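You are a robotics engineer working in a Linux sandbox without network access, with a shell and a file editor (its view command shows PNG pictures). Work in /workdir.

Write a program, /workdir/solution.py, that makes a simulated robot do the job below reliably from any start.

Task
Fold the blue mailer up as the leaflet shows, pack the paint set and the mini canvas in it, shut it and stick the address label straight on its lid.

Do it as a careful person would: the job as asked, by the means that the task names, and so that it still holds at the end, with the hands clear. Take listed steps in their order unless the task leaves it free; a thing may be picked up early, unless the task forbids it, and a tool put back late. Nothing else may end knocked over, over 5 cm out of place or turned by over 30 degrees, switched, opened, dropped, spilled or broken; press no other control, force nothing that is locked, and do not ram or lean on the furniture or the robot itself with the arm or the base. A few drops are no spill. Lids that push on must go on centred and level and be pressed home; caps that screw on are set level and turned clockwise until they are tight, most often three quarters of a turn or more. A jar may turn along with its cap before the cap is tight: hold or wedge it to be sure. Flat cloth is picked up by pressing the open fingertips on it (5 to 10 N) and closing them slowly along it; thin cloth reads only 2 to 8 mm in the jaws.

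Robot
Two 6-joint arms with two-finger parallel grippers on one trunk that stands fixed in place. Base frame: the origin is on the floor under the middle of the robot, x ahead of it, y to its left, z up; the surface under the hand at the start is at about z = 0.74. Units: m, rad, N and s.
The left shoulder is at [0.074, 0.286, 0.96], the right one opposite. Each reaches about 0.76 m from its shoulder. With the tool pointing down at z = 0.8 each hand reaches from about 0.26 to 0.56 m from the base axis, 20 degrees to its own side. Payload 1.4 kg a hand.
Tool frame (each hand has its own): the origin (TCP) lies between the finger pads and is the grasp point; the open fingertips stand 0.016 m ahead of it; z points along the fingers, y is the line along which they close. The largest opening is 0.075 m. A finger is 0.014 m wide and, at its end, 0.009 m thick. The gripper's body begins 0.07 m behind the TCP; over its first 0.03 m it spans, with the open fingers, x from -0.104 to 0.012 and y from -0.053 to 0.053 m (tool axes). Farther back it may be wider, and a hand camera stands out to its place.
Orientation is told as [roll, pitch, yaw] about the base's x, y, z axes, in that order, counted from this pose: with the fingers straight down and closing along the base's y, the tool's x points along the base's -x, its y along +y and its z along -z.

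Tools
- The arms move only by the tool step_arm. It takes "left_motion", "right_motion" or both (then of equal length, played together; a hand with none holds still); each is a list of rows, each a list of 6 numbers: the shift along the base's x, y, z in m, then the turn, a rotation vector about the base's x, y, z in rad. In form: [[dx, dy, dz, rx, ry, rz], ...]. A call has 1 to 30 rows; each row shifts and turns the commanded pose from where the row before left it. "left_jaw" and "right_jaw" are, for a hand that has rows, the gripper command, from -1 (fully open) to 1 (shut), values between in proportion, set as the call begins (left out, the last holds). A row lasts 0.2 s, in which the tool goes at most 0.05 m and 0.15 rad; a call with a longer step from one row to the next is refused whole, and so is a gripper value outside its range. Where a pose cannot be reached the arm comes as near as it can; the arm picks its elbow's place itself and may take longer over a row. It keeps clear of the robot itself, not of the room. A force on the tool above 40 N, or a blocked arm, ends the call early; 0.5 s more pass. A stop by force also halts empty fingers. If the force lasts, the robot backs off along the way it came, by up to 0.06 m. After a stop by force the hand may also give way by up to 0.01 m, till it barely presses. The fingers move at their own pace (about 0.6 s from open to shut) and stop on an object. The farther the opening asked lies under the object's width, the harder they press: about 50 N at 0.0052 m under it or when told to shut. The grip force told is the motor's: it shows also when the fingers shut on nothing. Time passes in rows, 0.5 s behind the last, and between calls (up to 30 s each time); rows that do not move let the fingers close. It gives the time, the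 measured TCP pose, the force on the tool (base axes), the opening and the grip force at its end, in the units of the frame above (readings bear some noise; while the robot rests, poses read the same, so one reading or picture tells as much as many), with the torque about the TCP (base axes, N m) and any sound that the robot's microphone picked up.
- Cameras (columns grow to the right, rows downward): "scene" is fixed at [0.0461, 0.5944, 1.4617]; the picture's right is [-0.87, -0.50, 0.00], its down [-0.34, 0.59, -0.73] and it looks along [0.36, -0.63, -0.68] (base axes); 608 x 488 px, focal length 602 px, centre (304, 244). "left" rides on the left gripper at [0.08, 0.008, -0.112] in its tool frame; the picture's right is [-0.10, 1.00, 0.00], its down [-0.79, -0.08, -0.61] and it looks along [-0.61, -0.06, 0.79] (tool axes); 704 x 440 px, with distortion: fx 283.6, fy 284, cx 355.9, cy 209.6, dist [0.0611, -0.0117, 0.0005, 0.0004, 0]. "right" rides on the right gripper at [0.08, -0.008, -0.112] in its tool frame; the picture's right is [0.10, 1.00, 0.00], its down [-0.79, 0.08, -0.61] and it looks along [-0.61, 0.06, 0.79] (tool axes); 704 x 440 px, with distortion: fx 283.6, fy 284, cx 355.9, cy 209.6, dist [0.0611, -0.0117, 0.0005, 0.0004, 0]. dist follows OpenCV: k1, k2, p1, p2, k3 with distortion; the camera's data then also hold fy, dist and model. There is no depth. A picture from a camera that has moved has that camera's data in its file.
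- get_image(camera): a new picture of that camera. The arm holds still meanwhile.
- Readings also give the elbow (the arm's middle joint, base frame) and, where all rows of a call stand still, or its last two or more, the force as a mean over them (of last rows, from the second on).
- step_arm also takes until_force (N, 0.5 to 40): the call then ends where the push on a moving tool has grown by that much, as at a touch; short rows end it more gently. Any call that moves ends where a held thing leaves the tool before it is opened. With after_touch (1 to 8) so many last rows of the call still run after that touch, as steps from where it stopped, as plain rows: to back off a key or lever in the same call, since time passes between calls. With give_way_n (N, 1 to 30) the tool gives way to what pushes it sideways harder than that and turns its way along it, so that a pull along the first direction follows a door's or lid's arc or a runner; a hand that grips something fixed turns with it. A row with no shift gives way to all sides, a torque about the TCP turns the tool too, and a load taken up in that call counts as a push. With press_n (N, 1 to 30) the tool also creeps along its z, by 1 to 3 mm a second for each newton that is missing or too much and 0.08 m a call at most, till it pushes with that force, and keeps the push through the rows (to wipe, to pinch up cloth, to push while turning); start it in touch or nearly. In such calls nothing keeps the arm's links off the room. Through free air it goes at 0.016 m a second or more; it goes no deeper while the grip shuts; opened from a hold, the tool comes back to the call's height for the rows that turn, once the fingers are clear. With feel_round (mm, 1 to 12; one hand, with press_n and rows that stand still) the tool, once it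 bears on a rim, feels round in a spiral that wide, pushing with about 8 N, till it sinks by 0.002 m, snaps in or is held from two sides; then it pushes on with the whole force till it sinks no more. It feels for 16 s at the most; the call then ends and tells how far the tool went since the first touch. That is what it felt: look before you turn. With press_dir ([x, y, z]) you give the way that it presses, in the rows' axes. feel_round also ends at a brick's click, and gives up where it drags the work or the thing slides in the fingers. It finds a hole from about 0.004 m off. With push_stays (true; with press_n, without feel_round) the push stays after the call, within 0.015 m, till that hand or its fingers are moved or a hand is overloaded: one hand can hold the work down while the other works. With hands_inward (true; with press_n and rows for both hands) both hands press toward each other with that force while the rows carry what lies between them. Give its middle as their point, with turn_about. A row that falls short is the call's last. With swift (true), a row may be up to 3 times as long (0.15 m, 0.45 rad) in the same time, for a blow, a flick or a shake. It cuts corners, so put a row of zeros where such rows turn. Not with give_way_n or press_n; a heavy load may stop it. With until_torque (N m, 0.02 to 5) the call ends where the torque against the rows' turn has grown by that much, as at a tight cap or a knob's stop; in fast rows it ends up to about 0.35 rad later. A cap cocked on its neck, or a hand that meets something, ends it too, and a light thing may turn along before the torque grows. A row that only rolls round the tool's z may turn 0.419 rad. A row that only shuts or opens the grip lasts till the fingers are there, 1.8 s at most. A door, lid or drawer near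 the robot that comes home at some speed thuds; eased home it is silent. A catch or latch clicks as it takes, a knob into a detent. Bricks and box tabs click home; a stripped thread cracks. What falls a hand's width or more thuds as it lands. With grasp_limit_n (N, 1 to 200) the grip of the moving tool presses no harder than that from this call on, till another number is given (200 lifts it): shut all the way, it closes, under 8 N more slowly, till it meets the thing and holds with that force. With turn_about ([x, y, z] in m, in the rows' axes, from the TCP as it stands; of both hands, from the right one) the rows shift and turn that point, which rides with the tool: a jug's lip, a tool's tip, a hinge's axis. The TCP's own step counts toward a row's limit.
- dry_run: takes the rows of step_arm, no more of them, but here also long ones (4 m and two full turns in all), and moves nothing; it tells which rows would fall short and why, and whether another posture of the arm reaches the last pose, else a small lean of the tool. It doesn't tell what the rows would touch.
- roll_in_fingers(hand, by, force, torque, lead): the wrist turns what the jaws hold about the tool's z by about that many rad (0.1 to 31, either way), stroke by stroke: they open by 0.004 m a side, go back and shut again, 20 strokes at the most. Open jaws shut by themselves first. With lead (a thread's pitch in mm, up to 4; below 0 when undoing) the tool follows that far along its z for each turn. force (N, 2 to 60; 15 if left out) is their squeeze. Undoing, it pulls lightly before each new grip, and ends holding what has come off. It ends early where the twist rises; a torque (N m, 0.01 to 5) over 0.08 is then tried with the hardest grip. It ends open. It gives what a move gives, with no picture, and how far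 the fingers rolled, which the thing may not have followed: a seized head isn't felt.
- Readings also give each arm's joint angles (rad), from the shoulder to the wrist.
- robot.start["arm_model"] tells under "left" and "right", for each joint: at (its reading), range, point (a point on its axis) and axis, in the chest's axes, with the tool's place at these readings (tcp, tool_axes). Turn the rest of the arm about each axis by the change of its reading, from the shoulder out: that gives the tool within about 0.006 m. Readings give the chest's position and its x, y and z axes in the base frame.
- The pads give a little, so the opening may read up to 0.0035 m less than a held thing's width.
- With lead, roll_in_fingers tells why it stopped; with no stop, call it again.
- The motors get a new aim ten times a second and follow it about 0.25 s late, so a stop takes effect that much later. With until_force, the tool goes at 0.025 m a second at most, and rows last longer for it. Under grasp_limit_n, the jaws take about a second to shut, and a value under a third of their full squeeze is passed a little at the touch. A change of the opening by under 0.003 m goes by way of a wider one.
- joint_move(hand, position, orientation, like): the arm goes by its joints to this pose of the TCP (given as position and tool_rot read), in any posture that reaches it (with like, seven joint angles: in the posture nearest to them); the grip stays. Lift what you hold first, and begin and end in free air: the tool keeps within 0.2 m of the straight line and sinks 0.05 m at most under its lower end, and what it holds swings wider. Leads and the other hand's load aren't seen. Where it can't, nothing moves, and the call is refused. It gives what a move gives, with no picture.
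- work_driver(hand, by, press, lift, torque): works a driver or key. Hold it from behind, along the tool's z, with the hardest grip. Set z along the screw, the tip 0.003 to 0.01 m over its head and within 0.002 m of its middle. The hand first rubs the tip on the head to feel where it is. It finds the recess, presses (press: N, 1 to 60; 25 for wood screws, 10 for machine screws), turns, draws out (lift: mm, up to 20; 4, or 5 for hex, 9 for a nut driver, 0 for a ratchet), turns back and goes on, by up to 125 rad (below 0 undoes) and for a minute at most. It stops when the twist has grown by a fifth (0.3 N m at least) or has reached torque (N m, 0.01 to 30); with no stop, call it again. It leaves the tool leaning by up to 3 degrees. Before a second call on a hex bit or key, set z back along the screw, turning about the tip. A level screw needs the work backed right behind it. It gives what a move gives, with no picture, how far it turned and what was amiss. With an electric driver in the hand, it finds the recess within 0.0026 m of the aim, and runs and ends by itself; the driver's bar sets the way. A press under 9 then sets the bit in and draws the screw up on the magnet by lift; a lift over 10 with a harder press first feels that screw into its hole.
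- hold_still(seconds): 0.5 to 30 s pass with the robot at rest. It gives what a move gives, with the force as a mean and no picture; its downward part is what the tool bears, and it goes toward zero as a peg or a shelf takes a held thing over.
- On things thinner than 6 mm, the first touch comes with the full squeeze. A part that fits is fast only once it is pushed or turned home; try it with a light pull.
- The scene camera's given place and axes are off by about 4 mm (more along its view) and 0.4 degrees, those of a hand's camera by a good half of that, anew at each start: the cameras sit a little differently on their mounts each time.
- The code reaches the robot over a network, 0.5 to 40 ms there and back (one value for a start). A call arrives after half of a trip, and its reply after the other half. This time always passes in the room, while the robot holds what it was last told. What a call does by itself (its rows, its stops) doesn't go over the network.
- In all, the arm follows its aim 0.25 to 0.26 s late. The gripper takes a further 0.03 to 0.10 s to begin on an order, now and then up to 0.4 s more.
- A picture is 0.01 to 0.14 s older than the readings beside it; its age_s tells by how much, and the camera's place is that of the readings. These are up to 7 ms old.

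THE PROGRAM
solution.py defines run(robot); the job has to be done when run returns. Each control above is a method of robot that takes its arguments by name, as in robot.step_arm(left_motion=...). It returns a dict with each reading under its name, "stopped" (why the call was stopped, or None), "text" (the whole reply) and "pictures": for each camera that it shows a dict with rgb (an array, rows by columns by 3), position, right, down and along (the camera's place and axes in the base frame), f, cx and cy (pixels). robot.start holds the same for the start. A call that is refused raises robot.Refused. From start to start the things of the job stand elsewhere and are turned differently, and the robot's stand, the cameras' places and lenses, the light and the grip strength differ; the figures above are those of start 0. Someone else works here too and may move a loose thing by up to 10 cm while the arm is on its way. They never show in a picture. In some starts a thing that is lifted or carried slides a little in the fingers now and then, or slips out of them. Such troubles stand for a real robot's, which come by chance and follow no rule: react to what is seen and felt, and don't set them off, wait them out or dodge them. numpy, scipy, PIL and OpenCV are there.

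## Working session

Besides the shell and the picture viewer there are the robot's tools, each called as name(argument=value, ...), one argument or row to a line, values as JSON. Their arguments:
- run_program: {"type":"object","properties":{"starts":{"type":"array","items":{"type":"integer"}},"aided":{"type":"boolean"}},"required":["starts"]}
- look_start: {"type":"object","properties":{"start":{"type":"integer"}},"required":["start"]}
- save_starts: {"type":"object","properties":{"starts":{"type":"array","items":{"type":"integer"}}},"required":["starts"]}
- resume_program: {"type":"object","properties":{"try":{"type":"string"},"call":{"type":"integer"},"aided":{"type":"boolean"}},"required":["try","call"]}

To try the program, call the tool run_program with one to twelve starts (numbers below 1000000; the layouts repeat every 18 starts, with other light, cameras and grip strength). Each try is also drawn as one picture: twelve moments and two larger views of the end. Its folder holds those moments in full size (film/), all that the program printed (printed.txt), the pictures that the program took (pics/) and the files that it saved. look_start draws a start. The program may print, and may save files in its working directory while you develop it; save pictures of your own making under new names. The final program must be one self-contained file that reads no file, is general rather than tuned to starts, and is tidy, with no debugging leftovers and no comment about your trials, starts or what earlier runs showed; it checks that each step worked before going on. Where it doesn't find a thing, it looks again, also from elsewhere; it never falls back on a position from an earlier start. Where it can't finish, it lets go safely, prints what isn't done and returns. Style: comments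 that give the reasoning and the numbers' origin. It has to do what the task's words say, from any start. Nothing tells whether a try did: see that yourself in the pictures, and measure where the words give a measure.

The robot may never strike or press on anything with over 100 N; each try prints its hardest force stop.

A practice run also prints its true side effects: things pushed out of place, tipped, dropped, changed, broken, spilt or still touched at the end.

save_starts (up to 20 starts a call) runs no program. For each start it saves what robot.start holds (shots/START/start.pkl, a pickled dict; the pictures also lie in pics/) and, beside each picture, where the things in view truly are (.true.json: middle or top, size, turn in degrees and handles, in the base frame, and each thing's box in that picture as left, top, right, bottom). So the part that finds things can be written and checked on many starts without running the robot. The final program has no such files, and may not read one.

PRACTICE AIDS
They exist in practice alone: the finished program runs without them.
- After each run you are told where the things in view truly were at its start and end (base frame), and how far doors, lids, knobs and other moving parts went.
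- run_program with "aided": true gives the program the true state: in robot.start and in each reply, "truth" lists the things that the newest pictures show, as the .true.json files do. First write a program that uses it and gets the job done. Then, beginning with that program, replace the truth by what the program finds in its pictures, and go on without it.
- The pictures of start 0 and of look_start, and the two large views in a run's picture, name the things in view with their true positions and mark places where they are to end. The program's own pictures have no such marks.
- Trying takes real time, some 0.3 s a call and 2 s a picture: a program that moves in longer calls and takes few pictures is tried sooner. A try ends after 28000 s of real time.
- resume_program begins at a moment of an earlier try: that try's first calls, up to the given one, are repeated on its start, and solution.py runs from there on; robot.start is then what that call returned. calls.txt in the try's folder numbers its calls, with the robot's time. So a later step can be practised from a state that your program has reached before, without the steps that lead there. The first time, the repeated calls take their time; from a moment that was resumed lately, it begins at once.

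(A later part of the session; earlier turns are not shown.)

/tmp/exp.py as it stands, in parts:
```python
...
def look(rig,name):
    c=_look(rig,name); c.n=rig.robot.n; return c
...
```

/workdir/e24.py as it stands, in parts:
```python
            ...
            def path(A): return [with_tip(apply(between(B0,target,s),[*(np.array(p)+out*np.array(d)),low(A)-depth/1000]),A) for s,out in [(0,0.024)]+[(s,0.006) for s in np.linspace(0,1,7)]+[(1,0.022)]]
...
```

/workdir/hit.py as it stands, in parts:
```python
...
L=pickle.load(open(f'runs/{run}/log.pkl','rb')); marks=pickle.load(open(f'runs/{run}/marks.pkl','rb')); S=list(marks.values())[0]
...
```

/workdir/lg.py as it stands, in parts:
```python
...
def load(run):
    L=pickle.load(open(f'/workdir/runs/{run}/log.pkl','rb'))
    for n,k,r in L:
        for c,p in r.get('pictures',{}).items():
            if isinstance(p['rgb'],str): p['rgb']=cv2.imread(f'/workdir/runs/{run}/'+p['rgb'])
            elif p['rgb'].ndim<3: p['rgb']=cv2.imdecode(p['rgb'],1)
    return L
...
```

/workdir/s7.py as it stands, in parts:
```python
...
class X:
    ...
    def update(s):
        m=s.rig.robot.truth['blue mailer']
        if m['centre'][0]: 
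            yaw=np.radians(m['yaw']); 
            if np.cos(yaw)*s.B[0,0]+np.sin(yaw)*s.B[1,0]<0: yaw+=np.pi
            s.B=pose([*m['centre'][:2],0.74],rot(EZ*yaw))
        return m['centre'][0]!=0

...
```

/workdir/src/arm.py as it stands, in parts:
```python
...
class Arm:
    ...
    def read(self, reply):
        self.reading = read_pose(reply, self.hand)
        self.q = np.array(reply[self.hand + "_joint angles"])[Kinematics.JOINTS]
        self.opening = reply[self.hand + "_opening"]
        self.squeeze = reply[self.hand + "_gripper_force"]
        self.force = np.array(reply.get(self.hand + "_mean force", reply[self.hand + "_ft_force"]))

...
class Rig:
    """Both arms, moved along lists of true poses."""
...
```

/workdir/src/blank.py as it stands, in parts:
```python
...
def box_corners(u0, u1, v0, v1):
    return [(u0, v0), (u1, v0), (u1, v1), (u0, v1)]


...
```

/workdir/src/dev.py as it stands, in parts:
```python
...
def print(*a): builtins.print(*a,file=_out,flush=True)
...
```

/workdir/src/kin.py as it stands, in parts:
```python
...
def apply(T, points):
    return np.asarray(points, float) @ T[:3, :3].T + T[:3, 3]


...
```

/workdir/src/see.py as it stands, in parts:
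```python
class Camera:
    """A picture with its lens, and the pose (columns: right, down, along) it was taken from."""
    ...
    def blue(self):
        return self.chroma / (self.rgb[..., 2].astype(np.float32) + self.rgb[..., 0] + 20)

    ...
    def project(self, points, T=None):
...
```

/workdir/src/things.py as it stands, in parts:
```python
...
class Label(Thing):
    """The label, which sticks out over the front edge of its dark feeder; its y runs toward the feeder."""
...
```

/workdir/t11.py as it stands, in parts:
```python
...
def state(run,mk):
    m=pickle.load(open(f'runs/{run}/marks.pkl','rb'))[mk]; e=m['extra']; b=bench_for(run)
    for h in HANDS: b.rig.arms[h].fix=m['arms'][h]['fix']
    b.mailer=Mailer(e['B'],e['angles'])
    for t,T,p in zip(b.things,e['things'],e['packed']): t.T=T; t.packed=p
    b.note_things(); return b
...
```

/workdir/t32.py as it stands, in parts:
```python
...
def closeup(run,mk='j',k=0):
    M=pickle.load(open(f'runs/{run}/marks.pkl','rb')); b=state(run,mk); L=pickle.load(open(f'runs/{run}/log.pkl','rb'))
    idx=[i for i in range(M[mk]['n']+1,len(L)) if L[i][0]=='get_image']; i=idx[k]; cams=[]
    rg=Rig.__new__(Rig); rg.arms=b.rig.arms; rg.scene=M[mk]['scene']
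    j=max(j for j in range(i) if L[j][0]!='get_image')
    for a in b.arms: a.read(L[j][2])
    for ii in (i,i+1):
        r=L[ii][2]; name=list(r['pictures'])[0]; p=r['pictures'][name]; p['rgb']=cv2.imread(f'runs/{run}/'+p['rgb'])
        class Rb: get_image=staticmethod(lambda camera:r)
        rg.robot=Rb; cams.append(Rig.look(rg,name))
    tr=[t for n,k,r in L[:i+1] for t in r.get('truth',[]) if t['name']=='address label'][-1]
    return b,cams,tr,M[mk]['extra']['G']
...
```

View /workdir/pics/z.png

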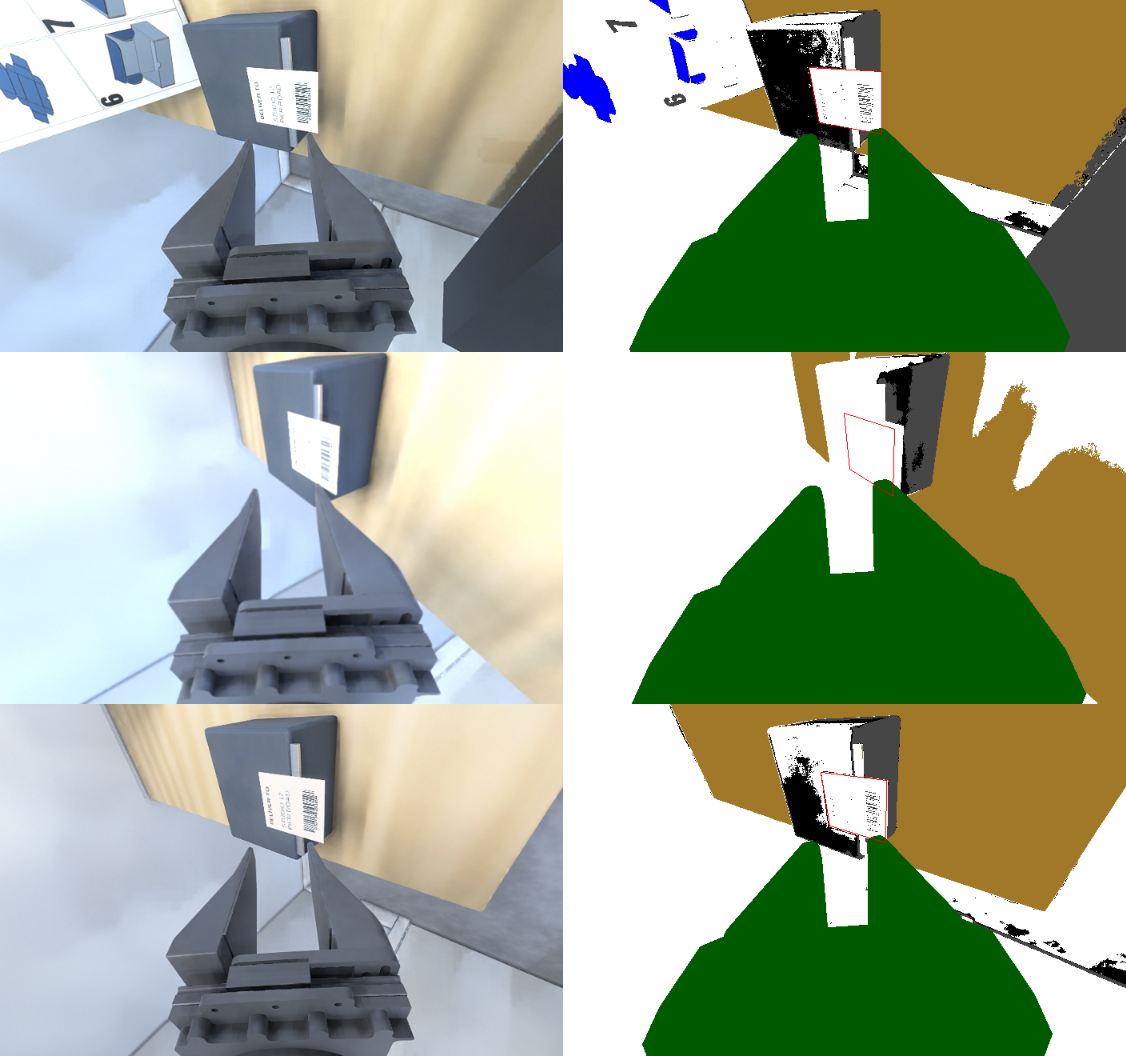

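```bash
cd /workdir; cat src/pack.py src/job.py src/dev.py
```

```text
class BendTuck(Step):
    """Pinches the tuck flap again and bends it forward, while it keeps the lid down."""
    name = "bend the tuck flap"
    BEND = [(-75, 75), (-92, 110), (-92, 128)]   # lid, tuck flap
    LET_GO = (-66, 82)
    loose, opening = ["lid", "tuck"], 0.05

    def done(self, m, tries):
        return m.angles["tuck"] > 54

    def states(self, m):
        return [m, m.folded({"lid": self.BEND[0][0], "tuck": 40}), m.folded({"lid": self.BEND[-1][0], "tuck": 90})]

    def duties(self, m):
        slants = [(0, 0)] + list(itertools.product(range(180, 361, 30), (10, 20)))
        return [floor_holds(m, [m], [("floor", u, -22) for u in (-35, 0, 35)], slants, (0, 180)) + rim_holds(m, [m], (-35,))]

    def pinching(self, m, lid, tuck, u, flip, tilt):
        return m.folded({"lid": lid, "tuck": tuck}).grasping("tuck", u, 217, flip, tilt)

    def ways(self, m):
        ways = []
        for how in itertools.product((-25, 25), (1, -1), (0, -15, 15)):
            # The jaws come over the flap nearly upright, and turn it that far as they shut.
            keys = [(m.angles["lid"], max(m.angles["tuck"], 75 - m.slope("lid")))] + self.BEND + [self.LET_GO]
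            poses = [self.pinching(m, *key, *how) for key in keys]
            gap = min(m.folded({"lid": lid}).gap(placed(T, upper(SHUT_HAND, 0.01)), ["tuck"]) for T, (lid, _) in zip(poses, keys))
            if gap > 0.004:
                poses = [poses[0] @ pose([0, 0, -0.06])] + poses + [poses[-1] @ pose([0, 0, -0.06])]
                ways.append(Way(poses, AJAR_HAND, how, max(0, 0.01 - gap) + 1e-4 * abs(how[2])))
        return ways

    def run(self, bench, arm, way, holder, hold):
        rig, m, poses = bench.rig, bench.mailer, list(bench.mailer.T @ way.poses)
        bench.press(holder, hold, 18)
        bench.travel(arm, poses[0], 0.07)
        rig.move({arm: poses[1]}, speed=0.1)
        rig.play({arm: [arm.aim] * 6}, {arm: 0}, grasp_limit_n=200)
        if not 0.001 < arm.opening < 0.007:
            raise Trouble("the jaws missed the tuck flap")
        lid, tuck = self.BEND[-1]
        bent, twist = m.folded({"lid": lid}), crease_moment(0.147, tuck - 15)
        last = arm.loaded(poses[-3], 1.5 * twist / 0.095 * bent.way("lid", 0, 0, -1), bent.at("lid", way.how[0], 203),
                          twist * m.T[:3, 0])
        rig.move({arm: poses[2:-3] + [last]}, speed=0.08)
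        rig.wait(10)
        debug_look(bench, arm, "tuck")
        rig.move({arm: poses[-2]}, speed=0.08)
        rig.grip({arm: 0.03})
        rig.move({arm: poses[-1]}, speed=0.15)
        bench.let_go(holder)
        bench.mailer = m.folded({"lid": -60, "tuck": 77})
        bench.look(arm, *self.loose)


class Pack(Step):
    """Lays a thing lengthwise into the box, on what is there already."""

    def __init__(self, bench, thing, level):
        self.bench, self.thing, self.name = bench, thing, f"pack the {thing.name}"
        self.level = CARD + level

    def place(self, flip):
        """Off the middle by 0.012 m, so that the fingers' wide side comes down inside the side wall."""
        return pose([0.012 * np.sign(self.thing.grasp(flip, 0)[0, 0]), 0.001, self.level])

    def done(self, m, tries):
        return self.thing.packed

    def ways(self, m):
        ways = []
        # The long walls give way to a finger that grazes them.
        m = m.folded({wall: min(m.angles[wall], 86) for wall in ("front", "back")})
        # Where the mailer is in the way of a grasp, another station may free it.
        grasps = self.bench.grasps_on(self.thing, mind_mailer=False) | self.bench.grasps_on(self.thing)
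        for ((arm, tilt), (gap, pick)), flip in itertools.product(grasps.items(), (1, -1)):
            G = self.place(flip) @ self.thing.grasp(flip, tilt)
            poses = np.array([shifted(G, up * EZ) for up in np.linspace(0.075, 0, 19)])
            shape = hand_shape(2 * self.thing.half[1] + 0.008)
            if m.gap(placed(poses, upper(shape, 0.01))).min() > 0:
                errand = np.vstack([placed(shifted(pick, up * EZ), OPEN_HAND[OUTERMOST]) for up in (0, 0.04)])
                ways.append(Way(poses[::9], shape, (flip, tilt), max(0, GOOD - gap) / 2 + 1e-4 * abs(tilt),
                                only=arm, errand=errand))
        return ways

    def run(self, bench, arm, way, *_):
        bench.carry(self.thing, arm, *way.how, bench.mailer.T @ self.place(way.how[0]))
        bench.look(arm)


class Shut(Step):
    """One finger brings the lid over; with the other it pinches the tuck flap in and takes it past the front wall."""
    name = "shut the lid"
    loose, opening = ["lid", "tuck"], 0.075
    ON_LID, ON_FLAP = 32, 29   # mm from the flap's crease
    # The lid's slope, the wrist's lean backward, and the finger's distance from the flap's crease. It stays near that
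    # crease until the flap points below the other finger, or lid and flap would jam between the two.
    OVER = np.array([(20, 22, 26), (60, 22, 24), (90, 22, 17), (110, 18, 16), (125, 13, 19), (134, 10, 25), (136, 10, ON_LID)])
    # The lid's slope and the flap's angle. From 106 degrees on, the flap's edge passes inside the front wall.
    TUCK = [(137, 98), (138, 116), (148, 116), (158, 115)]
    SQUARE = -20   # the lean at which the front finger reaches 0.01 m down the front wall

    def __init__(self, afterwards):
        self.afterwards = afterwards

    def done(self, m, tries):
        return m.slope("lid") > 170

    def closing(self, m, slope, tuck=None):
        return m.folded({"back": 90, "lid": slope - 90, "tuck": m.angles["tuck"] if tuck is None else tuck})

    def states(self, m):
        return [m] + [self.closing(m, slope) for slope in (90, 135)] + [self.closing(m, 180, 90)]

    def sequel(self, m):
        # The shut box has nothing left to slide it by.
        return self.afterwards, m.shut()

    def duties(self, m):
        return [rim_holds(m, self.states(m), (-25, 0, 25))]

    def pushing(self, m, u, flip, tilt, slope, lean, reach, width=0.075):
        """The hand's pose with the rear finger on the lid."""
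        m = self.closing(m, slope)
        tip, back = m.at("lid", u, 203 - reach, 0), m.T[:3, :3] @ rot(-math.radians(lean) * EX) @ EY
        # While the lid hangs back, it is its free end that the finger touches.
        tip = tip + max(0, (m.at("lid", u, 204.5, 0) - tip) @ back) * back
        return tool(tip - back * width / 2, -rot(math.radians(tilt) * back) @ cross(m.T[:3, 0], back), flip * back)

    def pinching(self, m, u, flip, tilt, slope, tuck):
        """The hand's pose and opening with the other finger on the flap as well."""
        bent = self.closing(m, slope, tuck)
        chord = (bent.at("lid", u, 203 - self.ON_LID, 0) - bent.at("tuck", u, 203 + self.ON_FLAP, 0)) @ m.T[:3, :3]
        width = np.linalg.norm(chord)
        return self.pushing(m, u, flip, tilt, slope, math.degrees(math.atan2(-chord[2], chord[1])), self.ON_LID, width), width

    def over(self, m):
        first = min(m.slope("lid") - 8, 122)
        return [(first, *(np.interp(first, self.OVER[:, 0], column) for column in self.OVER.T[1:]))] + [
            key for key in self.OVER if key[0] > first + 5]

    def ways(self, m):
        ways = []
        for how in itertools.product((-25, 0, 25), (1, -1), (0, -15, 15)):
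            poses = [self.pushing(m, *how, *key) for key in self.over(m)]
            poses += [self.pinching(m, *how, *key)[0] for key in self.TUCK[1::2]]
            poses += [self.pushing(m, *how, 180, lean, self.ON_LID, width) for lean, width in ((0, 0.075), (self.SQUARE, 0.05))]
            ways.append(Way([poses[0] @ pose([0, 0, -0.07])] + poses + [shifted(poses[-1], 0.05 * EZ)], OPEN_HAND, how,
                            1e-4 * abs(how[2]) + 4e-5 * abs(how[0])))
        return ways

    def run(self, bench, arm, way, holder, hold):
        rig, m, how = bench.rig, bench.mailer, way.how

        def aim(T, slope, reach=self.ON_LID, down=False, more=0):
            """With the push that the lid's crease asks for."""
            lid = self.closing(m, slope)
            normal = lid.way("lid", 0, 0, 1)
            push = crease_moment(0.157, max(13, slope - 90)) / (0.095 - reach / 1000) * (slope > m.slope("lid"))
            push = (push + more) * (EZ / normal[2] if down else normal)
            return arm.loaded(T, push, lid.at("lid", how[0], 203 - reach, 0))

        bench.press(holder, hold, 18)
        bench.travel(arm, m.T @ way.poses[0], 0.075)
        rig.move({arm: [aim(self.pushing(m, *how, *key), key[0], key[2]) for key in self.over(m)]}, speed=0.08)
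        debug_lid(bench, arm, "over")
        T = self.pushing(m, *how, *self.OVER[-1])
        rig.insist(arm, T)
        debug_lid(bench, arm, "insist")
        # Lid and flap push the soft arm about in ways that are hard to foresee, so each aim takes over the last one's lead.
        for slope, tuck in [(136, None)] + self.TUCK:
            lead, (T, width) = (arm.aim - T)[:3, 3], self.pinching(m, *how, slope, tuck)
            rig.move({arm: shifted(T, lead)}, speed=0.06, jaws={arm: width}, grasp_limit_n=40)
            rig.insist(arm, T)
            debug_lid(bench, arm, "tuck", slope, tuck, round(width * 1000), (tip_of(arm.now()) - tip_of(T)) @ m.T[:3, :3] * 1000)
        for slope, opening in ((161, width + 0.012), (165, 0.075)):
            T = self.pushing(m, *how, slope, -8, self.ON_LID, opening)
            rig.move({arm: aim(T, slope, down=True)}, speed=0.06, jaws={arm: opening})
            debug_lid(bench, arm, "open")
        rig.move({arm: aim(self.pushing(m, *how, 181, 0, self.ON_LID), 181, more=6)}, speed=0.05)
        debug_lid(bench, arm, "home")
        # The flap has pushed the front wall out, and only an upright wall holds it down; so that is squeezed back.
        for width in (0.075, 0.056, 0.044, 0.036):
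            T = self.pushing(m, *how, 181, self.SQUARE, self.ON_LID, width)
            rig.move({arm: [aim(T, 181, more=8)] * 2}, speed=0.05, jaws={arm: width}, again=2, grasp_limit_n=12)
            debug_lid(bench, arm, "square")
        # Held shut for a while, the lid's crease gives up a part of its spring.
        rig.wait(25)
        T = self.pushing(m, *how, 181, self.SQUARE, self.ON_LID, 0.05)
        rig.move({arm: [aim(T, 181, more=4)] * 2}, speed=0.05, jaws={arm: 0.05})
        debug_lid(bench, arm, "eased")
        rig.move({arm: [T, m.T @ way.poses[-1]]}, speed=0.1)
        debug_lid(bench, arm, "free")
        bench.let_go(holder)
        bench.mailer = m.shut()
        bench.look(arm, *self.loose, thorough=True)


class StickLabel(Step):
    """Peels the label off its feeder by its free end and lays it on the lid, where the other hand pins it."""
    name = "stick the label on"
    SPOT = np.array([0.018, 0.0015, HEIGHT / 1000])   # as the leaflet draws it
    PINCH, EDGE = -0.024, -0.014   # along the label: the fingertips, and the feeder's edge, where it bends
    # While it is laid, the fingertips' height and how far they fall back, so that the far end stays where it lands.
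    LAY = [(0.075, -0.018), (0.05, -0.018), (0.034, -0.016), (0.02, -0.008), (0.009, -0.002), (0.003, 0)]

    def __init__(self, bench, turn):
        self.bench, self.label, self.place = bench, bench.label, pose(self.SPOT, rot(math.radians(turn) * EZ))

    def done(self, m, tries):
        return self.label.packed

    def pinching(self, aside, bend, flip):
        """In the label's frame: the hand comes from one side by some degrees and bends the end up by some more."""
        R = rot(-math.radians(bend) * EX)
        return tool(self.EDGE * EY + R @ ((self.PINCH - self.EDGE) * EY), R @ rot(math.radians(aside) * EZ) @ EY, flip * R @ EZ)

    def picks(self):
        """For each arm and angle of the hand on the label: the clearance and the grasp."""
        bench, found = self.bench, {}
        bench.note_things(without=self.label)
        for arm, aside, flip, bend in itertools.product(bench.arms, (0, 20, -20, 40, -40), (1, -1), (30, 40, 50, 60)):
            G = shifted(self.label.T, self.label.height * EZ) @ self.pinching(aside, bend, flip)
            way = Way([G @ pose([0, 0, -0.03]), G, shifted(G, 0.08 * EZ)], AJAR_HAND, None)
            gap = min(way.clearance(arm, np.eye(4)[None], bench.room, True)[0], 2 * GOOD) - 5e-5 * bend
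            feeder = box_distance(placed(G, upper(AJAR_HAND, 0.02))[:, :3], *self.label.boxes()[0]).min()
            if feeder > 0.008 and gap > found.get((arm, aside, flip), (0.002,))[0]:
                found[arm, aside, flip] = (gap, G)
        bench.note_things()
        return found

    def duties(self, m):
        spot = apply(self.place, 0.012 * EY)
        slants = [(0, 0)] + list(itertools.product(math.degrees(yaw_of(self.place)) + np.arange(0, 181, 45), (15, 30)))
        keys = list(itertools.product([None], slants, range(0, 360, 45)))
        return [clear_holds(m.shut(), [m.shut()], keys, [standing_on(spot, m.leaning(*slant, facing)) for _, slant, facing in keys], 0.05)]

    def ways(self, m):
        ways = []
        for ((arm, aside, flip), (gap, _)), bend in itertools.product(self.picks().items(), (35, 50)):
            G = self.pinching(aside, bend, flip)
            poses = [self.place @ shifted(G, (up + 0.005 * (bend < 40)) * EZ - back * EY) for up, back in self.LAY]
            away = shifted(poses[-1], -0.035 * self.place[:3, 1] + 0.004 * EZ)
            if m.shut().gap(placed(poses[-1], upper(SHUT_HAND, 0.025))) > 0.002:
                ways.append(Way(poses + [away, shifted(away, 0.05 * EZ)], SHUT_HAND, (aside, flip, bend),
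                                max(0, GOOD - gap) / 2 + 5e-5 * abs(aside), only=arm, shared=[slice(-3, None)]))
        return ways

    def run(self, bench, arm, way, holder, hold):
        rig, label, poses = bench.rig, self.label, list(bench.mailer.T @ way.poses)
        bench.park(holder)
        G = self.picks()[(arm, *way.how[:2])][1]
        bench.note_things(without=label)
        bench.travel(arm, shifted(G @ pose([0, 0, -0.03]), 0.03 * EZ), 0.036)
        G = bench.confirm(label, arm) @ G
        rig.move({arm: [G @ pose([0, 0, -0.03]), G]}, speed=0.05)
        rig.play({arm: [arm.aim] * 6}, {arm: 0}, grasp_limit_n=20)
        out = -label.T[:3, 1]
        rig.move({arm: [shifted(G, way * out + up * EZ) for way, up in ((0.005, 0.015), (-0.005, 0.04), (-0.01, 0.08))]},
                 speed=0.04)
        arm.load = np.array([[0, 0, 0.035, 0.01], [0, 0, 0.06, 0.015]])
        bench.travel(arm, poses[0])
        arm.load = arm.load[:0]
        label_note(bench, arm, 'above')
        rig.move({arm: poses[1:-2]}, speed=0.04)
        label_note(bench, arm, 'laid')
        bench.press(holder, hold, 9, first=False)
        label_note(bench, arm, 'pinned')
        rig.move({arm: shifted(arm.aim, 0.003 * EZ)}, jaws={arm: 0.008})
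        rig.move({arm: poses[-2]}, speed=0.02)
        label_note(bench, arm, 'back')
        rig.move({arm: poses[-1]}, speed=0.1)
        bench.let_go(holder)
        label_note(bench, arm, 'free')
        bench.look(holder)
        label.packed = bench.find_stuck_label(holder)


class SmoothLabel(Step):
    """Dabs the label down all over."""
    name = "press the label down"

    def __init__(self, bench):
        self.bench, self.pressed = bench, False

    def done(self, m, tries):
        return self.pressed

    def ways(self, m):
        middle = np.r_[apply(inv(self.bench.mailer.T), self.bench.label.stuck.T[:3, 3])[:2], HEIGHT / 1000]
        # The fingers keep to the lid, whose front edge is 0.046 m from its middle.
        front, back = np.clip(middle[1] + np.array([-0.03, 0.03]), -0.04, 0.042) - middle[1]
        return [Way([with_tip(middle + [0, v, up], m.leaning(*slant, facing)) for v, up in ((0, 0.05), (front, 0), (back, 0))],
                    OPEN_HAND, (slant, facing), 3e-4 * slant[1])
                for slant in [(0, 0)] + list(itertools.product((90, 270), (15, 30))) for facing in (90, 270)]

    def run(self, bench, arm, way, *_):
        rig, (above, first, last) = bench.rig, bench.mailer.T @ way.poses
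        bench.travel(arm, above, 0.034)
        for width, shares in ((0.034, np.linspace(0.05, 0.95, 5)), (0.01, np.linspace(0.95, 0.05, 5))):
            dabs = [between(first, last, share) for share in shares]
            rig.move({arm: [P for T in dabs for P in (shifted(T, 0.008 * EZ), shifted(T, -0.002 * EZ),
                                                      *[arm.loaded(T, -6 * EZ)] * 3, shifted(T, 0.008 * EZ))]},
                     speed=0.05, jaws={arm: width})
        rig.move({arm: above}, speed=0.15)
        self.pressed = True
        label_note(bench, arm, 'smooth')
        bench.look(arm, "lid")
        bench.label.packed = bench.find_stuck_label(arm)


def stages(bench):
    """The job as groups of steps; within a group the order is free.

    Flaps are easiest to crease while the blank lies flat, so those of the later pictures are creased first.
    """
    sides = (1, -1)
    creases = [Crease("front", 59.2, (-30, 30), 162, 90, 12), Crease("tuck", 52.3, (-25, 25))]
    creases += [Crease(("top", side), 64.7, (-22, 22)) for side in sides]
    creases += [Crease(("wing", side), 51, (163.7,), 159) for side in sides]
    paint_set, canvas = bench.goods
    labels = [StickLabel(bench, turn) for turn in (0, 180)]
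    return [creases, [Ear("front", side) for side in sides], [BackWall()], [Ear("back", side) for side in sides],
            [RollOver(side) for side in sides], [BendTuck()],
            [Pack(bench, paint_set, 0)], [Pack(bench, canvas, paint_set.height)],
            [Shut(labels)], labels, [SmoothLabel(bench)]]


def faults(bench):
    """What the last pictures show to be wrong with the finished parcel."""
    m, label = bench.mailer, bench.label
    askew = abs((math.degrees(yaw_of(inv(m.T) @ label.stuck.T)) + 45) % 90 - 45)
    checks = {"the lid has come open": m.slope("lid") < 170, "the label isn't on the lid": not label.packed,
              f"the label is {askew:.0f} degrees askew": askew > 5}
    return [fault for fault, found in checks.items() if found]


def run(robot):
    bench = Bench(Rig(robot))
    left = stages(bench)
    try:
        bench.survey()
        while bench.make_room(0.03):
            pass
        while left:
            bench.do(left[0])
            del left[0]
        print("; ".join(faults(bench)) or "The mailer is folded, packed, shut and labelled.")
    except (Trouble, robot.Refused) as trouble:
        names = dict.fromkeys(step.name for steps in left for step in steps)
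        print(f"Stopped because {trouble}. Not done: {', '.join(names)}.")
    finally:
        bench.withdraw(bench.arms)


import pickle,base64,builtins,traceback
np.set_printoptions(precision=2,suppress=True,linewidth=200)
_out=open('out.txt','w')
def print(*a): builtins.print(*a,file=_out,flush=True)
class Rec:
    """development only: records all replies"""
    def __init__(s, robot):
        s.r=robot; s.start=robot.start; s.Refused=robot.Refused; s.log=[('start',{},robot.start)]; s.n=N0; s.truth={}; s.marks={}; s.last={}
        s.see(robot.start)
    def see(s,r):
        for t in r.get('truth',[]): s.truth[t['name']]=dict(t,n=s.n)
    def __getattr__(s,name):
        f=getattr(s.r,name)
        def g(**k):
            s.n+=1; r=f(**k); s.see(r)
            rr=dict(r,n=s.n)
            if 'pictures' in rr:
                rr['pictures']={c:dict(p,rgb=s.keep(p['rgb'])) for c,p in rr['pictures'].items()}
            s.log.append((name,k,rr)); return r
        return g
    def keep(s,rgb):
        name=f'p{s.n}.png'; cv2.imwrite(name,np.asarray(rgb),[cv2.IMWRITE_PNG_COMPRESSION,1]); return name
    def angles(s):
        return ' '.join(f"{''.join(w[0] for w in n[12:].split())}={t['now']:.0f}" for n,t in sorted(s.truth.items()) if 'now' in t and t['n']==s.n and abs(t['now']-s.last.get(n,0))>1.5 and not s.last.update({n:t['now']}))
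    def save(s): pickle.dump(s.log,open('log.pkl','wb')); pickle.dump(LOOKS,open('looks.pkl','wb'))
def mark(rig,name,**extra):
    r=rig.robot; d={h:{k:v for k,v in a.__dict__.items() if k!='kin'} for h,a in rig.arms.items()}
    r.marks[name]=dict(n=r.n,arms=d,kin={h:a.kin.__dict__ for h,a in rig.arms.items()},extra=extra,scene=rig.scene)
    r.marks[name]=pickle.loads(pickle.dumps(r.marks[name]))
    pickle.dump(r.marks,open('marks.pkl','wb')); print('== mark',name,r.n)
job=run
def run(robot):
    rec=Rec(robot)
    try: job(rec)
    except Exception: print(traceback.format_exc()); builtins.print('EXC')
    finally: rec.save()
```

```bash
cd /workdir; export OMP_NUM_THREADS=1 OPENBLAS_NUM_THREADS=1; cat t11.py | head -40; cat src/arm.py | sed -n 100,237p; ls runs | tail -50 | tr '\n' ' '; df -h . | tail -1
```

```text
exec(open('t7.py').read().split("if __name__")[0])
def state(run,mk):
    m=pickle.load(open(f'runs/{run}/marks.pkl','rb'))[mk]; e=m['extra']; b=bench_for(run)
    for h in HANDS: b.rig.arms[h].fix=m['arms'][h]['fix']
    b.mailer=Mailer(e['B'],e['angles'])
    for t,T,p in zip(b.things,e['things'],e['packed']): t.T=T; t.packed=p
    b.note_things(); return b
if __name__=='__main__':
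    b=state('084_start64','h'); c=b.goods[1]; print(c.T[:2,3],np.degrees(yaw_of(c.T)),{(a.hand,t):round(g,3) for (a,t),(g,_) in b.grasps_on(c).items()})
    G=c.T@c.grasp(1,0); print([b.rig.right.reach(np.array([c.T@c.grasp(f,t) for f in (1,-1)])) for t in (0,-24,24,-36,36)])
    H=np.clip(b.room.heights*1000,0,255).astype(np.uint8); H=np.dstack([H*4,H,b.room.table*60]).astype(np.uint8)
    for t in b.things:
        p=((apply(t.T,np.pad(t.outline,((0,0),(0,1))))[:,:2]-Room.CORNER[:2])/Room.CELL)[:,::-1]; cv2.polylines(H,[p.round().astype(np.int32)],True,(255,255,255))
    sc=load('084_start64'); P=[p['rgb'] for n,k,r in sc[1:] for c,p in r.get('pictures',{}).items() if c=='scene']
    grid([cv2.resize(H[::-1,::-1],None,fx=3,fy=3,interpolation=0),P[-1]],2)
        self.arms = {h: Arm(robot.start, h) for h in HANDS}
        self.left, self.right = self.arms["left"], self.arms["right"]
        self.reply, self.clicks = robot.start, 0
        self.scene = Camera(robot.start["pictures"]["scene"]).T

    def take(self, reply):
        self.reply = reply
        self.clicks += "click" in reply["text"]
        for arm in self.arms.values():
            arm.read(reply)
        return reply

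    def play(self, paths, jaws=None, again=1, **options):
        """Each path is a list of true poses, one a row.

        The jolt of jaws that close under load can pass for an overload; the rows are taken up again so many times.
        """
        count = max(len(p) for p in paths.values())
        paths = {arm: list(path) + [path[-1]] * (count - len(path)) for arm, path in paths.items()}
        commands = {arm: [] for arm in paths}
        for arm, path in paths.items():
            for target in path:
                command, found = arm.solve(target)
                if arm.kin.margin(found) < -0.04:
                    raise Trouble(f"the {arm.hand} hand can't reach {np.round(target[:3, 3], 3)}")
                commands[arm].append(command)
        first = 0
        while first < count:
            last = min(first + 24, count)
            ahead = {arm: commands[arm][first:last] for arm in paths}
            # After a stop the first step may be a long one.
            lead = math.ceil(max(rows_between(arm.command, ahead[arm][0], 1) for arm in paths) / 1.05)
            arguments = {arm.hand + "_jaw": jaw(w) for arm, w in (jaws or {}).items()}
            for arm in paths:
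                poses = [between(arm.command, ahead[arm][0], k / lead) for k in range(lead)] or [arm.command]
                poses += ahead[arm]
                arguments[arm.hand + "_motion"] = [
                    np.r_[B[:3, 3] - A[:3, 3], rotvec(B[:3, :3] @ A[:3, :3].T)].tolist() for A, B in zip(poses, poses[1:])]
            try:
                reply = self.take(self.robot.step_arm(**arguments, **options))
            except self.robot.Refused as refusal:
                raise Trouble(str(refusal)) from None
            for arm in paths:
                arm.command, arm.aim = commands[arm][last - 1], paths[arm][last - 1]
            stop = reply["stopped"]
            if stop:
                pushes = self.after_stop(paths)
                if "left the tool" not in stop:
                    debug('  stop', again, stop[:75])
                    again -= 1
                    if again < 0 or max(np.linalg.norm(arm.force) for arm in paths) > 15:
                        raise Trouble(stop)
                if pushes:
                    self.play(pushes)
                last = first + max(0, int(re.search(r"row (\d+)", stop)[1]) - max(lead, 1))
            elif "out of reach" in reply["text"]:
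                for arm in paths:
                    self.anchor(arm)
                raise Trouble(next(line for line in reply["text"].splitlines() if "out of reach" in line))
            first = last

    def move(self, goals, speed=0.2, jaws=None, **options):
        """Straight through each hand's list of poses; both hands keep in step."""
        goals = {a: g if isinstance(g, list) else [g] for a, g in goals.items()}
        paths = {arm: [] for arm in goals}
        last = {arm: arm.aim for arm in goals}
        for k in range(max(len(g) for g in goals.values())):
            ends = {arm: g[min(k, len(g) - 1)] for arm, g in goals.items()}
            count = max(1, math.ceil(max(rows_between(last[arm], ends[arm], speed) for arm in goals)))
            for arm in goals:
                paths[arm] += [between(last[arm], ends[arm], (i + 1) / count) for i in range(count)]
            last = ends
        self.play(paths, jaws, **options)

    def grip(self, widths, **options):
        self.play({arm: [arm.aim] * 3 for arm in widths}, widths, **options)

    def wait(self, seconds):
        parts = math.ceil(seconds / 30)
        for _ in range(parts):
            if self.take(self.robot.hold_still(seconds=seconds / parts))["stopped"] and (pushes := self.after_stop(())):
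                self.play(pushes)

    def after_stop(self, moving):
        """A stop drops the commands of both hands. Gives the rows with which a holding hand takes its push up again."""
        pushes = {arm: [arm.aim] * 2 for arm in self.arms.values() if arm.retreat and arm not in moving}
        for arm in self.arms.values():
            self.anchor(arm)
        return pushes

    def anchor(self, arm):
        """Makes the command known again by sending the arm to where it is."""
        arm.command, arm.aim = arm.reading, arm.now()
        angles = Rotation.from_matrix(arm.command[:3, :3] @ DOWN).as_euler("xyz")
        with contextlib.suppress(self.robot.Refused):
            self.take(self.robot.joint_move(hand=arm.hand, position=arm.command[:3, 3].tolist(),
                                            orientation=angles.tolist(), like=np.insert(arm.q, 2, 0).tolist()))

    def settle(self, arm):
        """In free air the hand follows its command; if it hasn't, the robot has cut the command short unannounced."""
        if np.linalg.norm(arm.reading[:3, 3] - arm.command[:3, 3]) > 0.008:
            debug('settle', (arm.reading - arm.command)[:3, 3] * 1000)
            aim = arm.aim
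            self.anchor(arm)
            self.move({arm: aim}, speed=0.1)

    def insist(self, arm, T):
        """Under load the soft joints leave the fingertips short of T, so the aim is moved on by what is missing."""
        for _ in range(2):
            missing = tip_of(T) - tip_of(arm.now())
            if np.linalg.norm(missing) > 0.002:
                self.move({arm: shifted(arm.aim, np.clip(missing, -0.008, 0.008))}, speed=0.05)

    def look(self, name):
        """A picture with the calibrated pose of its camera."""
        camera = Camera(self.robot.get_image(camera=name)["pictures"][name])
        if name in self.arms:
            arm = self.arms[name]
            camera.arm, camera.q, camera.reading = arm, arm.q, arm.reading
            camera.T = arm.now() @ arm.lens()
        else:
            camera.T = self.scene
        for arm in self.arms.values():
            parts = [placed(arm.now(), part) for part in hand_parts(arm.opening)]
            for part in parts[:3] if arm is camera.arm else parts + [arm.kin.shape(arm.now(), SHUT_HAND)[-6:]]:
                camera.hide(part)
        return camera


def jaw(width):
    return float(np.clip(1 - 2 * width / 0.075, -1, 1))


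def rows_between(A, B, speed):
    """Rows from A to B; a row lasts 0.2 s and may hold 0.05 m and 0.15 rad."""
    shift = np.linalg.norm(B[:3, 3] - A[:3, 3])
    turn = np.linalg.norm(rotvec(B[:3, :3] @ A[:3, :3].T))
    return max(shift / min(0.2 * speed, 0.045), turn / min(0.135, 2 * speed))
082_start34 083_start36 083_start38 083_start39 083_start40 083_start41 083_start42 083_start43 083_start44 083_start46 083_start47 083_start49 083_start52 084_start54 084_start55 084_start56 084_start57 084_start58 084_start59 084_start60 084_start61 084_start62 084_start64 085_start65 085_start66 085_start67 085_start68 085_start69 085_start70 085_start71 085_start72 085_start73 085_start74 086_start75 086_start76 086_start77 086_start78 086_start79 086_start80 086_start81 086_start82 087_start83 087_start84 087_start85 087_start86 087_start87 087_start88 087_start89 087_start97 087_start99 /dev/vda        252G   12G   70G  15% /
```

```bash
cd /workdir; export OMP_NUM_THREADS=1 OPENBLAS_NUM_THREADS=1; cat > t33.py <<'E'
# collects label views: (run, kind, cameras, truth, prior)
exec(open("t16.py").read().rsplit("if __name"+"__",1)[0])
import glob,os
def views(run):
    M=pickle.load(open(f'runs/{run}/marks.pkl','rb'))
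    if 'j' not in M: return []
    b=state(run,'j'); L=pickle.load(open(f'runs/{run}/log.pkl','rb')); out=[]
    rg=Rig.__new__(Rig); rg.arms=b.rig.arms; rg.scene=M['j']['scene']; tr=None; pend=[]
    for i in range(len(L)):
        n,k,r=L[i]
        for t in r.get('truth',[]):
            if t['name']=='address label': tr=t
        if n!='get_image':
            for a in b.arms: a.read(r)
            if pend and len(pend)==2 and pend[0][0]!='scene' and pend[1][0]=='scene': out.append((run,pend[0][1],[p[2] for p in pend],tr0,b.label.T,b.mailer.T))
            pend=[]; continue
        if i<=M['j']['n']: continue
        name=list(r['pictures'])[0]; p=r['pictures'][name]; f=f'runs/{run}/'+p['rgb']; p['rgb']=cv2.imread(f)
        class Rb: get_image=staticmethod(lambda camera:r)
        rg.robot=Rb; c=Rig.look(rg,name); c.arm=None; c.file=f; c.rgb=None; c.hidden=np.packbits(c.hidden),c.hidden.shape; p['rgb']=None; pend.append((name,i,c.__dict__)); tr0=tr
    return out
if __name__=='__main__':
    out=[]
    for d in sorted(glob.glob('runs/08[3-7]_*')):
        try: v=views(os.path.basename(d))
        except Exception as e: print(d,repr(e)); continue
        out+=v[:1]
        if v: print(v[0][:2],v[0][3],len(v))
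    pickle.dump(out,open('closeups.pkl','wb'))
E
time python3 t33.py | cut -c1-260
```

```text
runs/083_start39 FileNotFoundError(2, 'No such file or directory')
runs/083_start40 FileNotFoundError(2, 'No such file or directory')
('086_start75', 852) {'name': 'address label', 'centre': [0.406, 0.266, 0.815], 'size': [0.054, 0.07, 0.0], 'yaw': -107.0, 'tilt': 0, 'foot_top_z': [0.815, 0.816]} 6
('086_start76', 789) {'name': 'address label', 'centre': [0.465, 0.283, 0.815], 'size': [0.054, 0.07, 0.0], 'yaw': -108.0, 'tilt': 0, 'foot_top_z': [0.815, 0.816]} 1
('086_start80', 748) {'name': 'address label', 'centre': [0.511, 0.295, 0.815], 'size': [0.054, 0.07, 0.0], 'yaw': -74.0, 'tilt': 0, 'foot_top_z': [0.815, 0.816]} 1
('086_start82', 699) {'name': 'address label', 'centre': [0.353, 0.245, 0.815], 'size': [0.054, 0.07, 0.0], 'yaw': -90.0, 'tilt': 0, 'foot_top_z': [0.815, 0.816]} 1
('087_start83', 768) {'name': 'address label', 'centre': [0.352, 0.23, 0.815], 'size': [0.054, 0.07, 0.0], 'yaw': -88.0, 'tilt': 0, 'foot_top_z': [0.815, 0.816]} 3
('087_start84', 859) {'name': 'address label', 'centre': [0.543, 0.231, 0.815], 'size': [0.054, 0.07, 0.0], 'yaw': -91.0, 'tilt': 0, 'foot_top_z': [0.815, 0.816]} 1
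('087_start85', 727) {'name': 'address label', 'centre': [0.313, 0.354, 0.815], 'size': [0.054, 0.07, 0.0], 'yaw': -83.0, 'tilt': 0, 'foot_top_z': [0.815, 0.816]} 1
('087_start86', 750) {'name': 'address label', 'centre': [0.404, 0.236, 0.815], 'size': [0.054, 0.07, 0.0], 'yaw': -128.0, 'tilt': 0, 'foot_top_z': [0.815, 0.816]} 1
('087_start88', 801) {'name': 'address label', 'centre': [0.376, 0.307, 0.815], 'size': [0.054, 0.07, 0.0], 'yaw': -63.0, 'tilt': 0, 'foot_top_z': [0.815, 0.816]} 1
('087_start89', 718) {'name': 'address label', 'centre': [0.276, 0.237, 0.815], 'size': [0.054, 0.07, 0.0], 'yaw': -84.0, 'tilt': 0, 'foot_top_z': [0.815, 0.816]} 2
('087_start97', 795) {'name': 'address label', 'centre': [0.53, 0.19, 0.815], 'size': [0.054, 0.07, 0.0], 'yaw': -84.0, 'tilt': 0, 'foot_top_z': [0.815, 0.816]} 5
('087_start99', 769) {'name': 'address label', 'centre': [0.453, 0.245, 0.815], 'size': [0.054, 0.07, 0.0], 'yaw': -90.0, 'tilt': 0, 'foot_top_z': [0.815, 0.816]} 4
real	0m37.460s
user	0m34.567s
sys	0m2.780s
```

```bash
cd /workdir; export OMP_NUM_THREADS=1 OPENBLAS_NUM_THREADS=1; for r in runs/08[3-6]_*; do echo $r $(grep -a -B1 -m1 -e '-- stick' $r/out.txt | head -1 | cut -c1-40) $(grep -a '== mark' $r/out.txt | tail -3 | cut -c9-14 | tr '\n' ' ') ; done 2>&1 | head -50; cat x.py e55.py
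```

```text
runs/083_start36 b 442 c 524 d 605
runs/083_start38 b 354 c 427 d 473
runs/083_start39
runs/083_start40
runs/083_start41 f 632 g 656 h 683
runs/083_start42 g 639 h 678 i 736
runs/083_start43 b 426 c 509 d 555
runs/083_start44 b 370 c 458 d 505
runs/083_start46 b 371 c 444 d 490
runs/083_start47 b 407 c 499 d 545
runs/083_start49 b 356 c 437 d 483
runs/083_start52 b 396 c 467 d 513
runs/084_start54 a 69
runs/084_start55 b 432 c 516 d 562
runs/084_start56 t 1213 cpu 68 h 809 i 838 j 877
runs/084_start57 b 348 c 422 d 469
runs/084_start58 b 478 c 602 d 648
runs/084_start59 f 585 g 600 h 627
runs/084_start60 f 688 g 712 h 739
runs/084_start61 b 390 c 471 d 518
runs/084_start62 b 360 c 439 d 487
runs/084_start64 f 661 g 676 h 690
runs/085_start65 f 801 g 824 h 851
runs/085_start66 b 426 c 498 d 544
runs/085_start67 f 611 g 626 h 653
runs/085_start68 b 408 c 490 d 537
runs/085_start69 a 71 b 375
runs/085_start70 c 462 d 500 f 735
runs/085_start71 a 71 b 410
runs/085_start72 a 69 b 462
runs/085_start73 a 69 b 435 c 506
runs/085_start74 t 1106 cpu 68 h 703 i 739 j 778
runs/086_start75 t 1288 cpu 154 i 816 j 849 k 896
runs/086_start76 t 1257 cpu 146 i 739 j 786 k 806
runs/086_start77 i 695 j 737 z 737
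runs/086_start78 f 691 g 719 z 719
runs/086_start79 c 552 d 585 z 585
runs/086_start80 t 1162 cpu 102 i 710 j 745 k 767
runs/086_start81 a 71 z 98
runs/086_start82 t 1083 cpu 107 i 653 j 696 k 716

def short(n):
    w=n[12:].split(); s={'left':-1,'right':1}.get(w[0])
    k=' '.join(w[1:] if s else w); k={'front wall':'front','back wall':'back','tuck flap':'tuck','lid wing':'wing','outer wall':'outer','wall top':'top','inner wall':'inner'}.get(k,k)
    return (k,s) if s else k
def nm(k): return k.replace(' ','') if isinstance(k,str) else k[0].replace(' ear','E')+'+-'[k[1]<0]
def debug(*a): print(*[round(float(v),3) if isinstance(v,(float,np.floating)) else v for v in a])
def aided(b): return 'blue mailer' in b.rig.robot.truth
def sounds(b):
    r=b.rig.robot; k=getattr(r,'heard',0) if 'heard' in r.__dict__ else 0; r.heard=len(r.log)
    return ' '.join(l for _,_,x in r.log[k:] for l in x.get('text','').splitlines() if 'sound' in l.lower() or 'click' in l.lower())
def debug_look(b,arm,*a):
    debug('  ',*a,(tip_of(inv(b.mailer.T)@arm.now())*1000).round(1),arm.force.round(0),b.rig.robot.angles())
LOOKS=[]
def true_mailer(b,since):
    r=b.rig.robot; m=r.truth['blue mailer']; yaw=np.radians(m['yaw']); B=b.mailer.T
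    if np.cos(yaw)*B[0,0]+np.sin(yaw)*B[1,0]<0: yaw+=np.pi
    return b.G@on_table(*m['centre'][:2],yaw),{short(n):t['now'] for n,t in r.truth.items() if 'now' in t and t['n']>=since}
def debug_fit(b,fit,count):
    import sys
    r=b.rig.robot; e=''; rec=dict(cams=[(s.camera.n,s.camera.arm.hand if s.camera.arm else 'scene',s.calibrated,np.packbits(s.camera.hidden)) for s in fit.sights],before=(mailer_of(fit.expected).T,mailer_of(fit.expected).angles),fit=(fit.mailer.T,fit.mailer.angles),loose=[n for n,l in zip(NAMES,fit.loose) if l],count=count,n=r.n,by=sys._getframe(2).f_code.co_qualname)
    ch=' '.join(f'{nm(k)}={v:.0f}' for k,v in fit.mailer.angles.items() if k in rec['loose'] or abs(v-rec['before'][1][k])>8)
    if aided(b):
        T,A=true_mailer(b,r.n-1); d=inv(T)@fit.mailer.T; true=Mailer(T,fit.mailer.angles|A); rec.update(after=(T,true.angles),seen=list(A),tilt=r.truth['blue mailer']['tilt'],G=b.G)
        p=1000*np.linalg.norm(d[:2,3]); y=np.degrees(yaw_of(d))
        bad=[f'{nm(k)}:{true.slope(k):.0f}/{fit.mailer.slope(k):.0f}' for k in A if k[0]!='top' and abs(true.slope(k)-fit.mailer.slope(k))>8 and not (k[0]=='inner' and true.locked(k[1]) and fit.mailer.locked(k[1]))]
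        if p>4 or abs(y)>2: bad.insert(0,f'pos {p:.0f},{y:.0f}')
        e=('ERR '+' '.join(bad) if bad else '')+' | '+r.angles()+(f" tilt {rec['tilt']}" if rec['tilt']>2 else '')
    LOOKS.append(rec); debug('   look',count,f'{fit.misfit:.2f}',fit.mailer.T[:2,3].round(3),round(np.degrees(yaw_of(fit.mailer.T))),ch,'?'+','.join(map(nm,fit.open_questions())) if fit.open_questions() else '',e,sounds(b))
def debug_found(b,thing):
    r=b.rig.robot; t=[v for n,v in r.truth.items() if n.endswith(thing.name) and 'centre' in v]; p=apply(inv(b.mailer.T),thing.T[:3,3])*1000
    debug('   find',thing.name,p.round(),'packed'*int(thing.packed),*([((thing.T[:3,3]-apply(b.G,t[0]['centre']))*1000).round()[:2],round((np.degrees(yaw_of(inv(b.G)@thing.T))-t[0]['yaw']+45)%90-45),t[0]['tilt'] or '',r.n-t[0]['n']] if t else []))
def keep(b,name):
    mark(b.rig,name,B=b.mailer.T,G=b.G,angles=b.mailer.angles,heights=b.room.heights.astype(np.float16),table=b.room.table,things=[t.T for t in b.things],packed=[t.packed for t in b.things]); print('  t',round(b.rig.reply['t']),'cpu',round(time.process_time()))
def label_note(b,arm,*a):
    r=b.rig.robot; t=r.truth.get('address label'); M=b.mailer.T
    if t: debug('  ',*a,(tip_of(inv(M)@arm.now())*1000).round(),round(arm.opening*1000,1),(apply(inv(M)@b.G,t['centre'])*1000).round(),round((t['yaw']-np.degrees(yaw_of(inv(b.G)@M)))%180,1),t['tilt'],r.n-t['n'],sounds(b))
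def ang(b,*names): return [b.rig.robot.truth.get('blue mailer '+n,{}).get('now') for n in names]
def debug_side(b,arm,side,*a):
    s='right ' if side>0 else 'left '
    debug('  ',*a,ang(b,s+'outer wall',s+'wall top',s+'inner wall'),round(arm.opening*1000,1),round(arm.squeeze),round(arm.force[2]),sounds(b))
def debug_lid(b,arm,*a):
    M=b.mailer.T; T=inv(M)@arm.now(); y=T[:3,1]*np.sign(T[1,1])
    debug('  ',*a,ang(b,'back wall','lid','tuck flap','left lid wing','right lid wing','front wall'),((tip_of(T)+y*arm.opening/2)*1000).round()[1:],(arm.force@M[:3,:3]).round(),round(arm.opening*1000),round(arm.squeeze),(apply(inv(M)@b.G,b.rig.robot.truth['blue mailer']['centre'])*1000).round()[:2] if aided(b) else '',sounds(b))
_survey,_do,_look=Bench.survey,Bench.do,Rig.look
def survey(b):
    b.G=np.eye(4); b.stage=0; _survey(b); LOOKS.append(dict(scene=b.rig.scene,things=[t.T for t in b.things]))
    if aided(b):
        B,_=true_mailer(b,0); b.G=b.mailer.T@inv(B)
        for t in b.things: debug_found(b,t)
def do(b,steps):
    keep(b,'abcdefghijklmnop'[b.stage]); b.stage+=1
    try: _do(b,steps)
    except Trouble: keep(b,'z'); raise
def look(rig,name):
    c=_look(rig,name); c.n=rig.robot.n; return c
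Bench.survey,Bench.do,Rig.look=survey,do,look
```

```bash
cd /workdir; export OMP_NUM_THREADS=1 OPENBLAS_NUM_THREADS=1; cat > t34.py <<'E'
exec(open("t16.py").read().rsplit("if __name"+"__",1)[0])
import glob,json
def revive(d):
    c=Camera.__new__(Camera); c.__dict__.update(d); c.rgb=cv2.imread(c.file); p,s=c.hidden; c.hidden=np.unpackbits(p,count=s[0]*s[1]).reshape(s); c.colours={}; return c
def stats(c,T):
    L=Label(); light=c.rgb.max(-1); out=[]
    for o in (L.outline*0.85, np.array(box_corners(-.055,-.035,0,.1)),np.array(box_corners(.035,.055,0,.1))):
        m=np.zeros(light.shape,np.uint8); cv2.fillPoly(m,[c.project(apply(T,np.c_[o,[0.075]*4])).astype(np.int32)],1); m=(m>0)&(c.hidden==0)
        out.append((np.percentile(light[m],[25,50,90]).round(),round(float(np.median(c.blue[m])),2)) if m.sum()>10 else None)
    return out,np.percentile(light,[99,99.8])
if __name__=='__main__':
  for run,i,cs,tr,T,B in pickle.load(open('closeups.pkl','rb')):
    for d in cs: print(run,*stats(revive(d),T))
E
python3 t34.py | sed 's/array//g'
```

```text
086_start75 [(([254., 255., 255.]), 0.0), (([141., 143., 147.]), 0.12), (([149., 150., 152.]), 0.12)] [255. 255.]
086_start75 [(([202., 237., 251.]), 0.0), (([87., 88., 90.]), 0.07), (([92., 93., 94.]), 0.07)] [255. 255.]
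086_start76 [(([208., 250., 253.]), -0.01), (([102., 103., 149.]), 0.09), (([104., 105., 107.]), 0.1)] [244. 253.]
086_start76 [(([202., 247., 255.]), 0.08), (([85., 87., 89.]), 0.17), (([90., 91., 92.]), 0.17)] [255. 255.]
086_start80 [(([208., 243., 247.]), 0.03), (([103., 105., 108.]), 0.13), (([107., 108., 113.]), 0.14)] [244. 247.]
086_start80 [(([195., 224., 228.]), 0.02), (([87., 88., 92.]), 0.09), (([88., 89., 91.]), 0.09)] [243. 248.]
086_start82 [(([234., 255., 255.]), -0.01), (([126., 127., 130.]), 0.09), (([134., 135., 137.]), 0.08)] [255. 255.]
086_start82 [(([195., 232., 251.]), 0.04), (([84., 85., 87.]), 0.12), (([90., 90., 92.]), 0.11)] [255. 255.]
087_start83 [(([254., 255., 255.]), 0.0), (([125., 126., 129.]), 0.13), (([132., 134., 136.]), 0.12)] [255. 255.]
087_start83 [(([229., 255., 255.]), 0.0), (([103., 105., 108.]), 0.1), (([110., 111., 113.]), 0.09)] [255. 255.]
087_start84 [(([218., 249., 253.]), 0.02), (([103., 104., 106.]), 0.11), (([104., 105., 107.]), 0.12)] [255. 255.]
087_start84 [(([178., 212., 233.]), 0.01), (([75., 76., 78.]), 0.07), (([78., 78., 80.]), 0.07)] [246. 255.]
087_start85 [(([232., 255., 255.]), 0.0), (([128., 130., 134.]), 0.11), (([127., 129., 135.]), 0.11)] [255. 255.]
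087_start85 [(([188., 223., 229.]), 0.03), (([81., 82., 84.]), 0.11), (([83., 84., 86.]), 0.11)] [254. 255.]
087_start86 [(([192., 227., 230.]), 0.03), (([92., 93., 96.]), 0.12), (([ 92.,  93., 109.]), 0.13)] [222. 229.]
087_start86 [(([ 59., 240., 255.]), 0.05), (([87., 88., 90.]), 0.14), (([91., 92., 94.]), 0.13)] [255. 255.]
087_start88 [(([215., 254., 255.]), 0.03), (([100., 101., 104.]), 0.13), (([110., 111., 112.]), 0.15)] [255. 255.]
087_start88 [(([191., 199., 206.]), 0.04), (([70., 72., 73.]), 0.11), (([75., 75., 77.]), 0.13)] [232. 237.]
087_start89 [(([185., 231., 242.]), -0.01), (([91., 93., 98.]), 0.06), (([ 99., 100., 107.]), 0.05)] [243. 244.]
087_start89 [(([198., 227., 240.]), 0.05), (([80., 84., 87.]), 0.12), (([89., 91., 94.]), 0.13)] [255. 255.]
087_start97 [(([254., 255., 255.]), 0.0), (([160., 163., 255.]), 0.13), (([158., 160., 236.]), 0.13)] [255. 255.]
087_start97 [(([215., 236., 240.]), 0.01), (([95., 96., 97.]), 0.1), (([ 97.,  99., 103.]), 0.09)] [254. 255.]
087_start99 [(([230., 251., 253.]), -0.01), (([128., 129., 133.]), 0.11), (([137., 138., 140.]), 0.11)] [251. 253.]
087_start99 [(([206., 236., 244.]), 0.03), (([88., 89., 91.]), 0.12), (([93., 94., 95.]), 0.12)] [239. 243.]
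```

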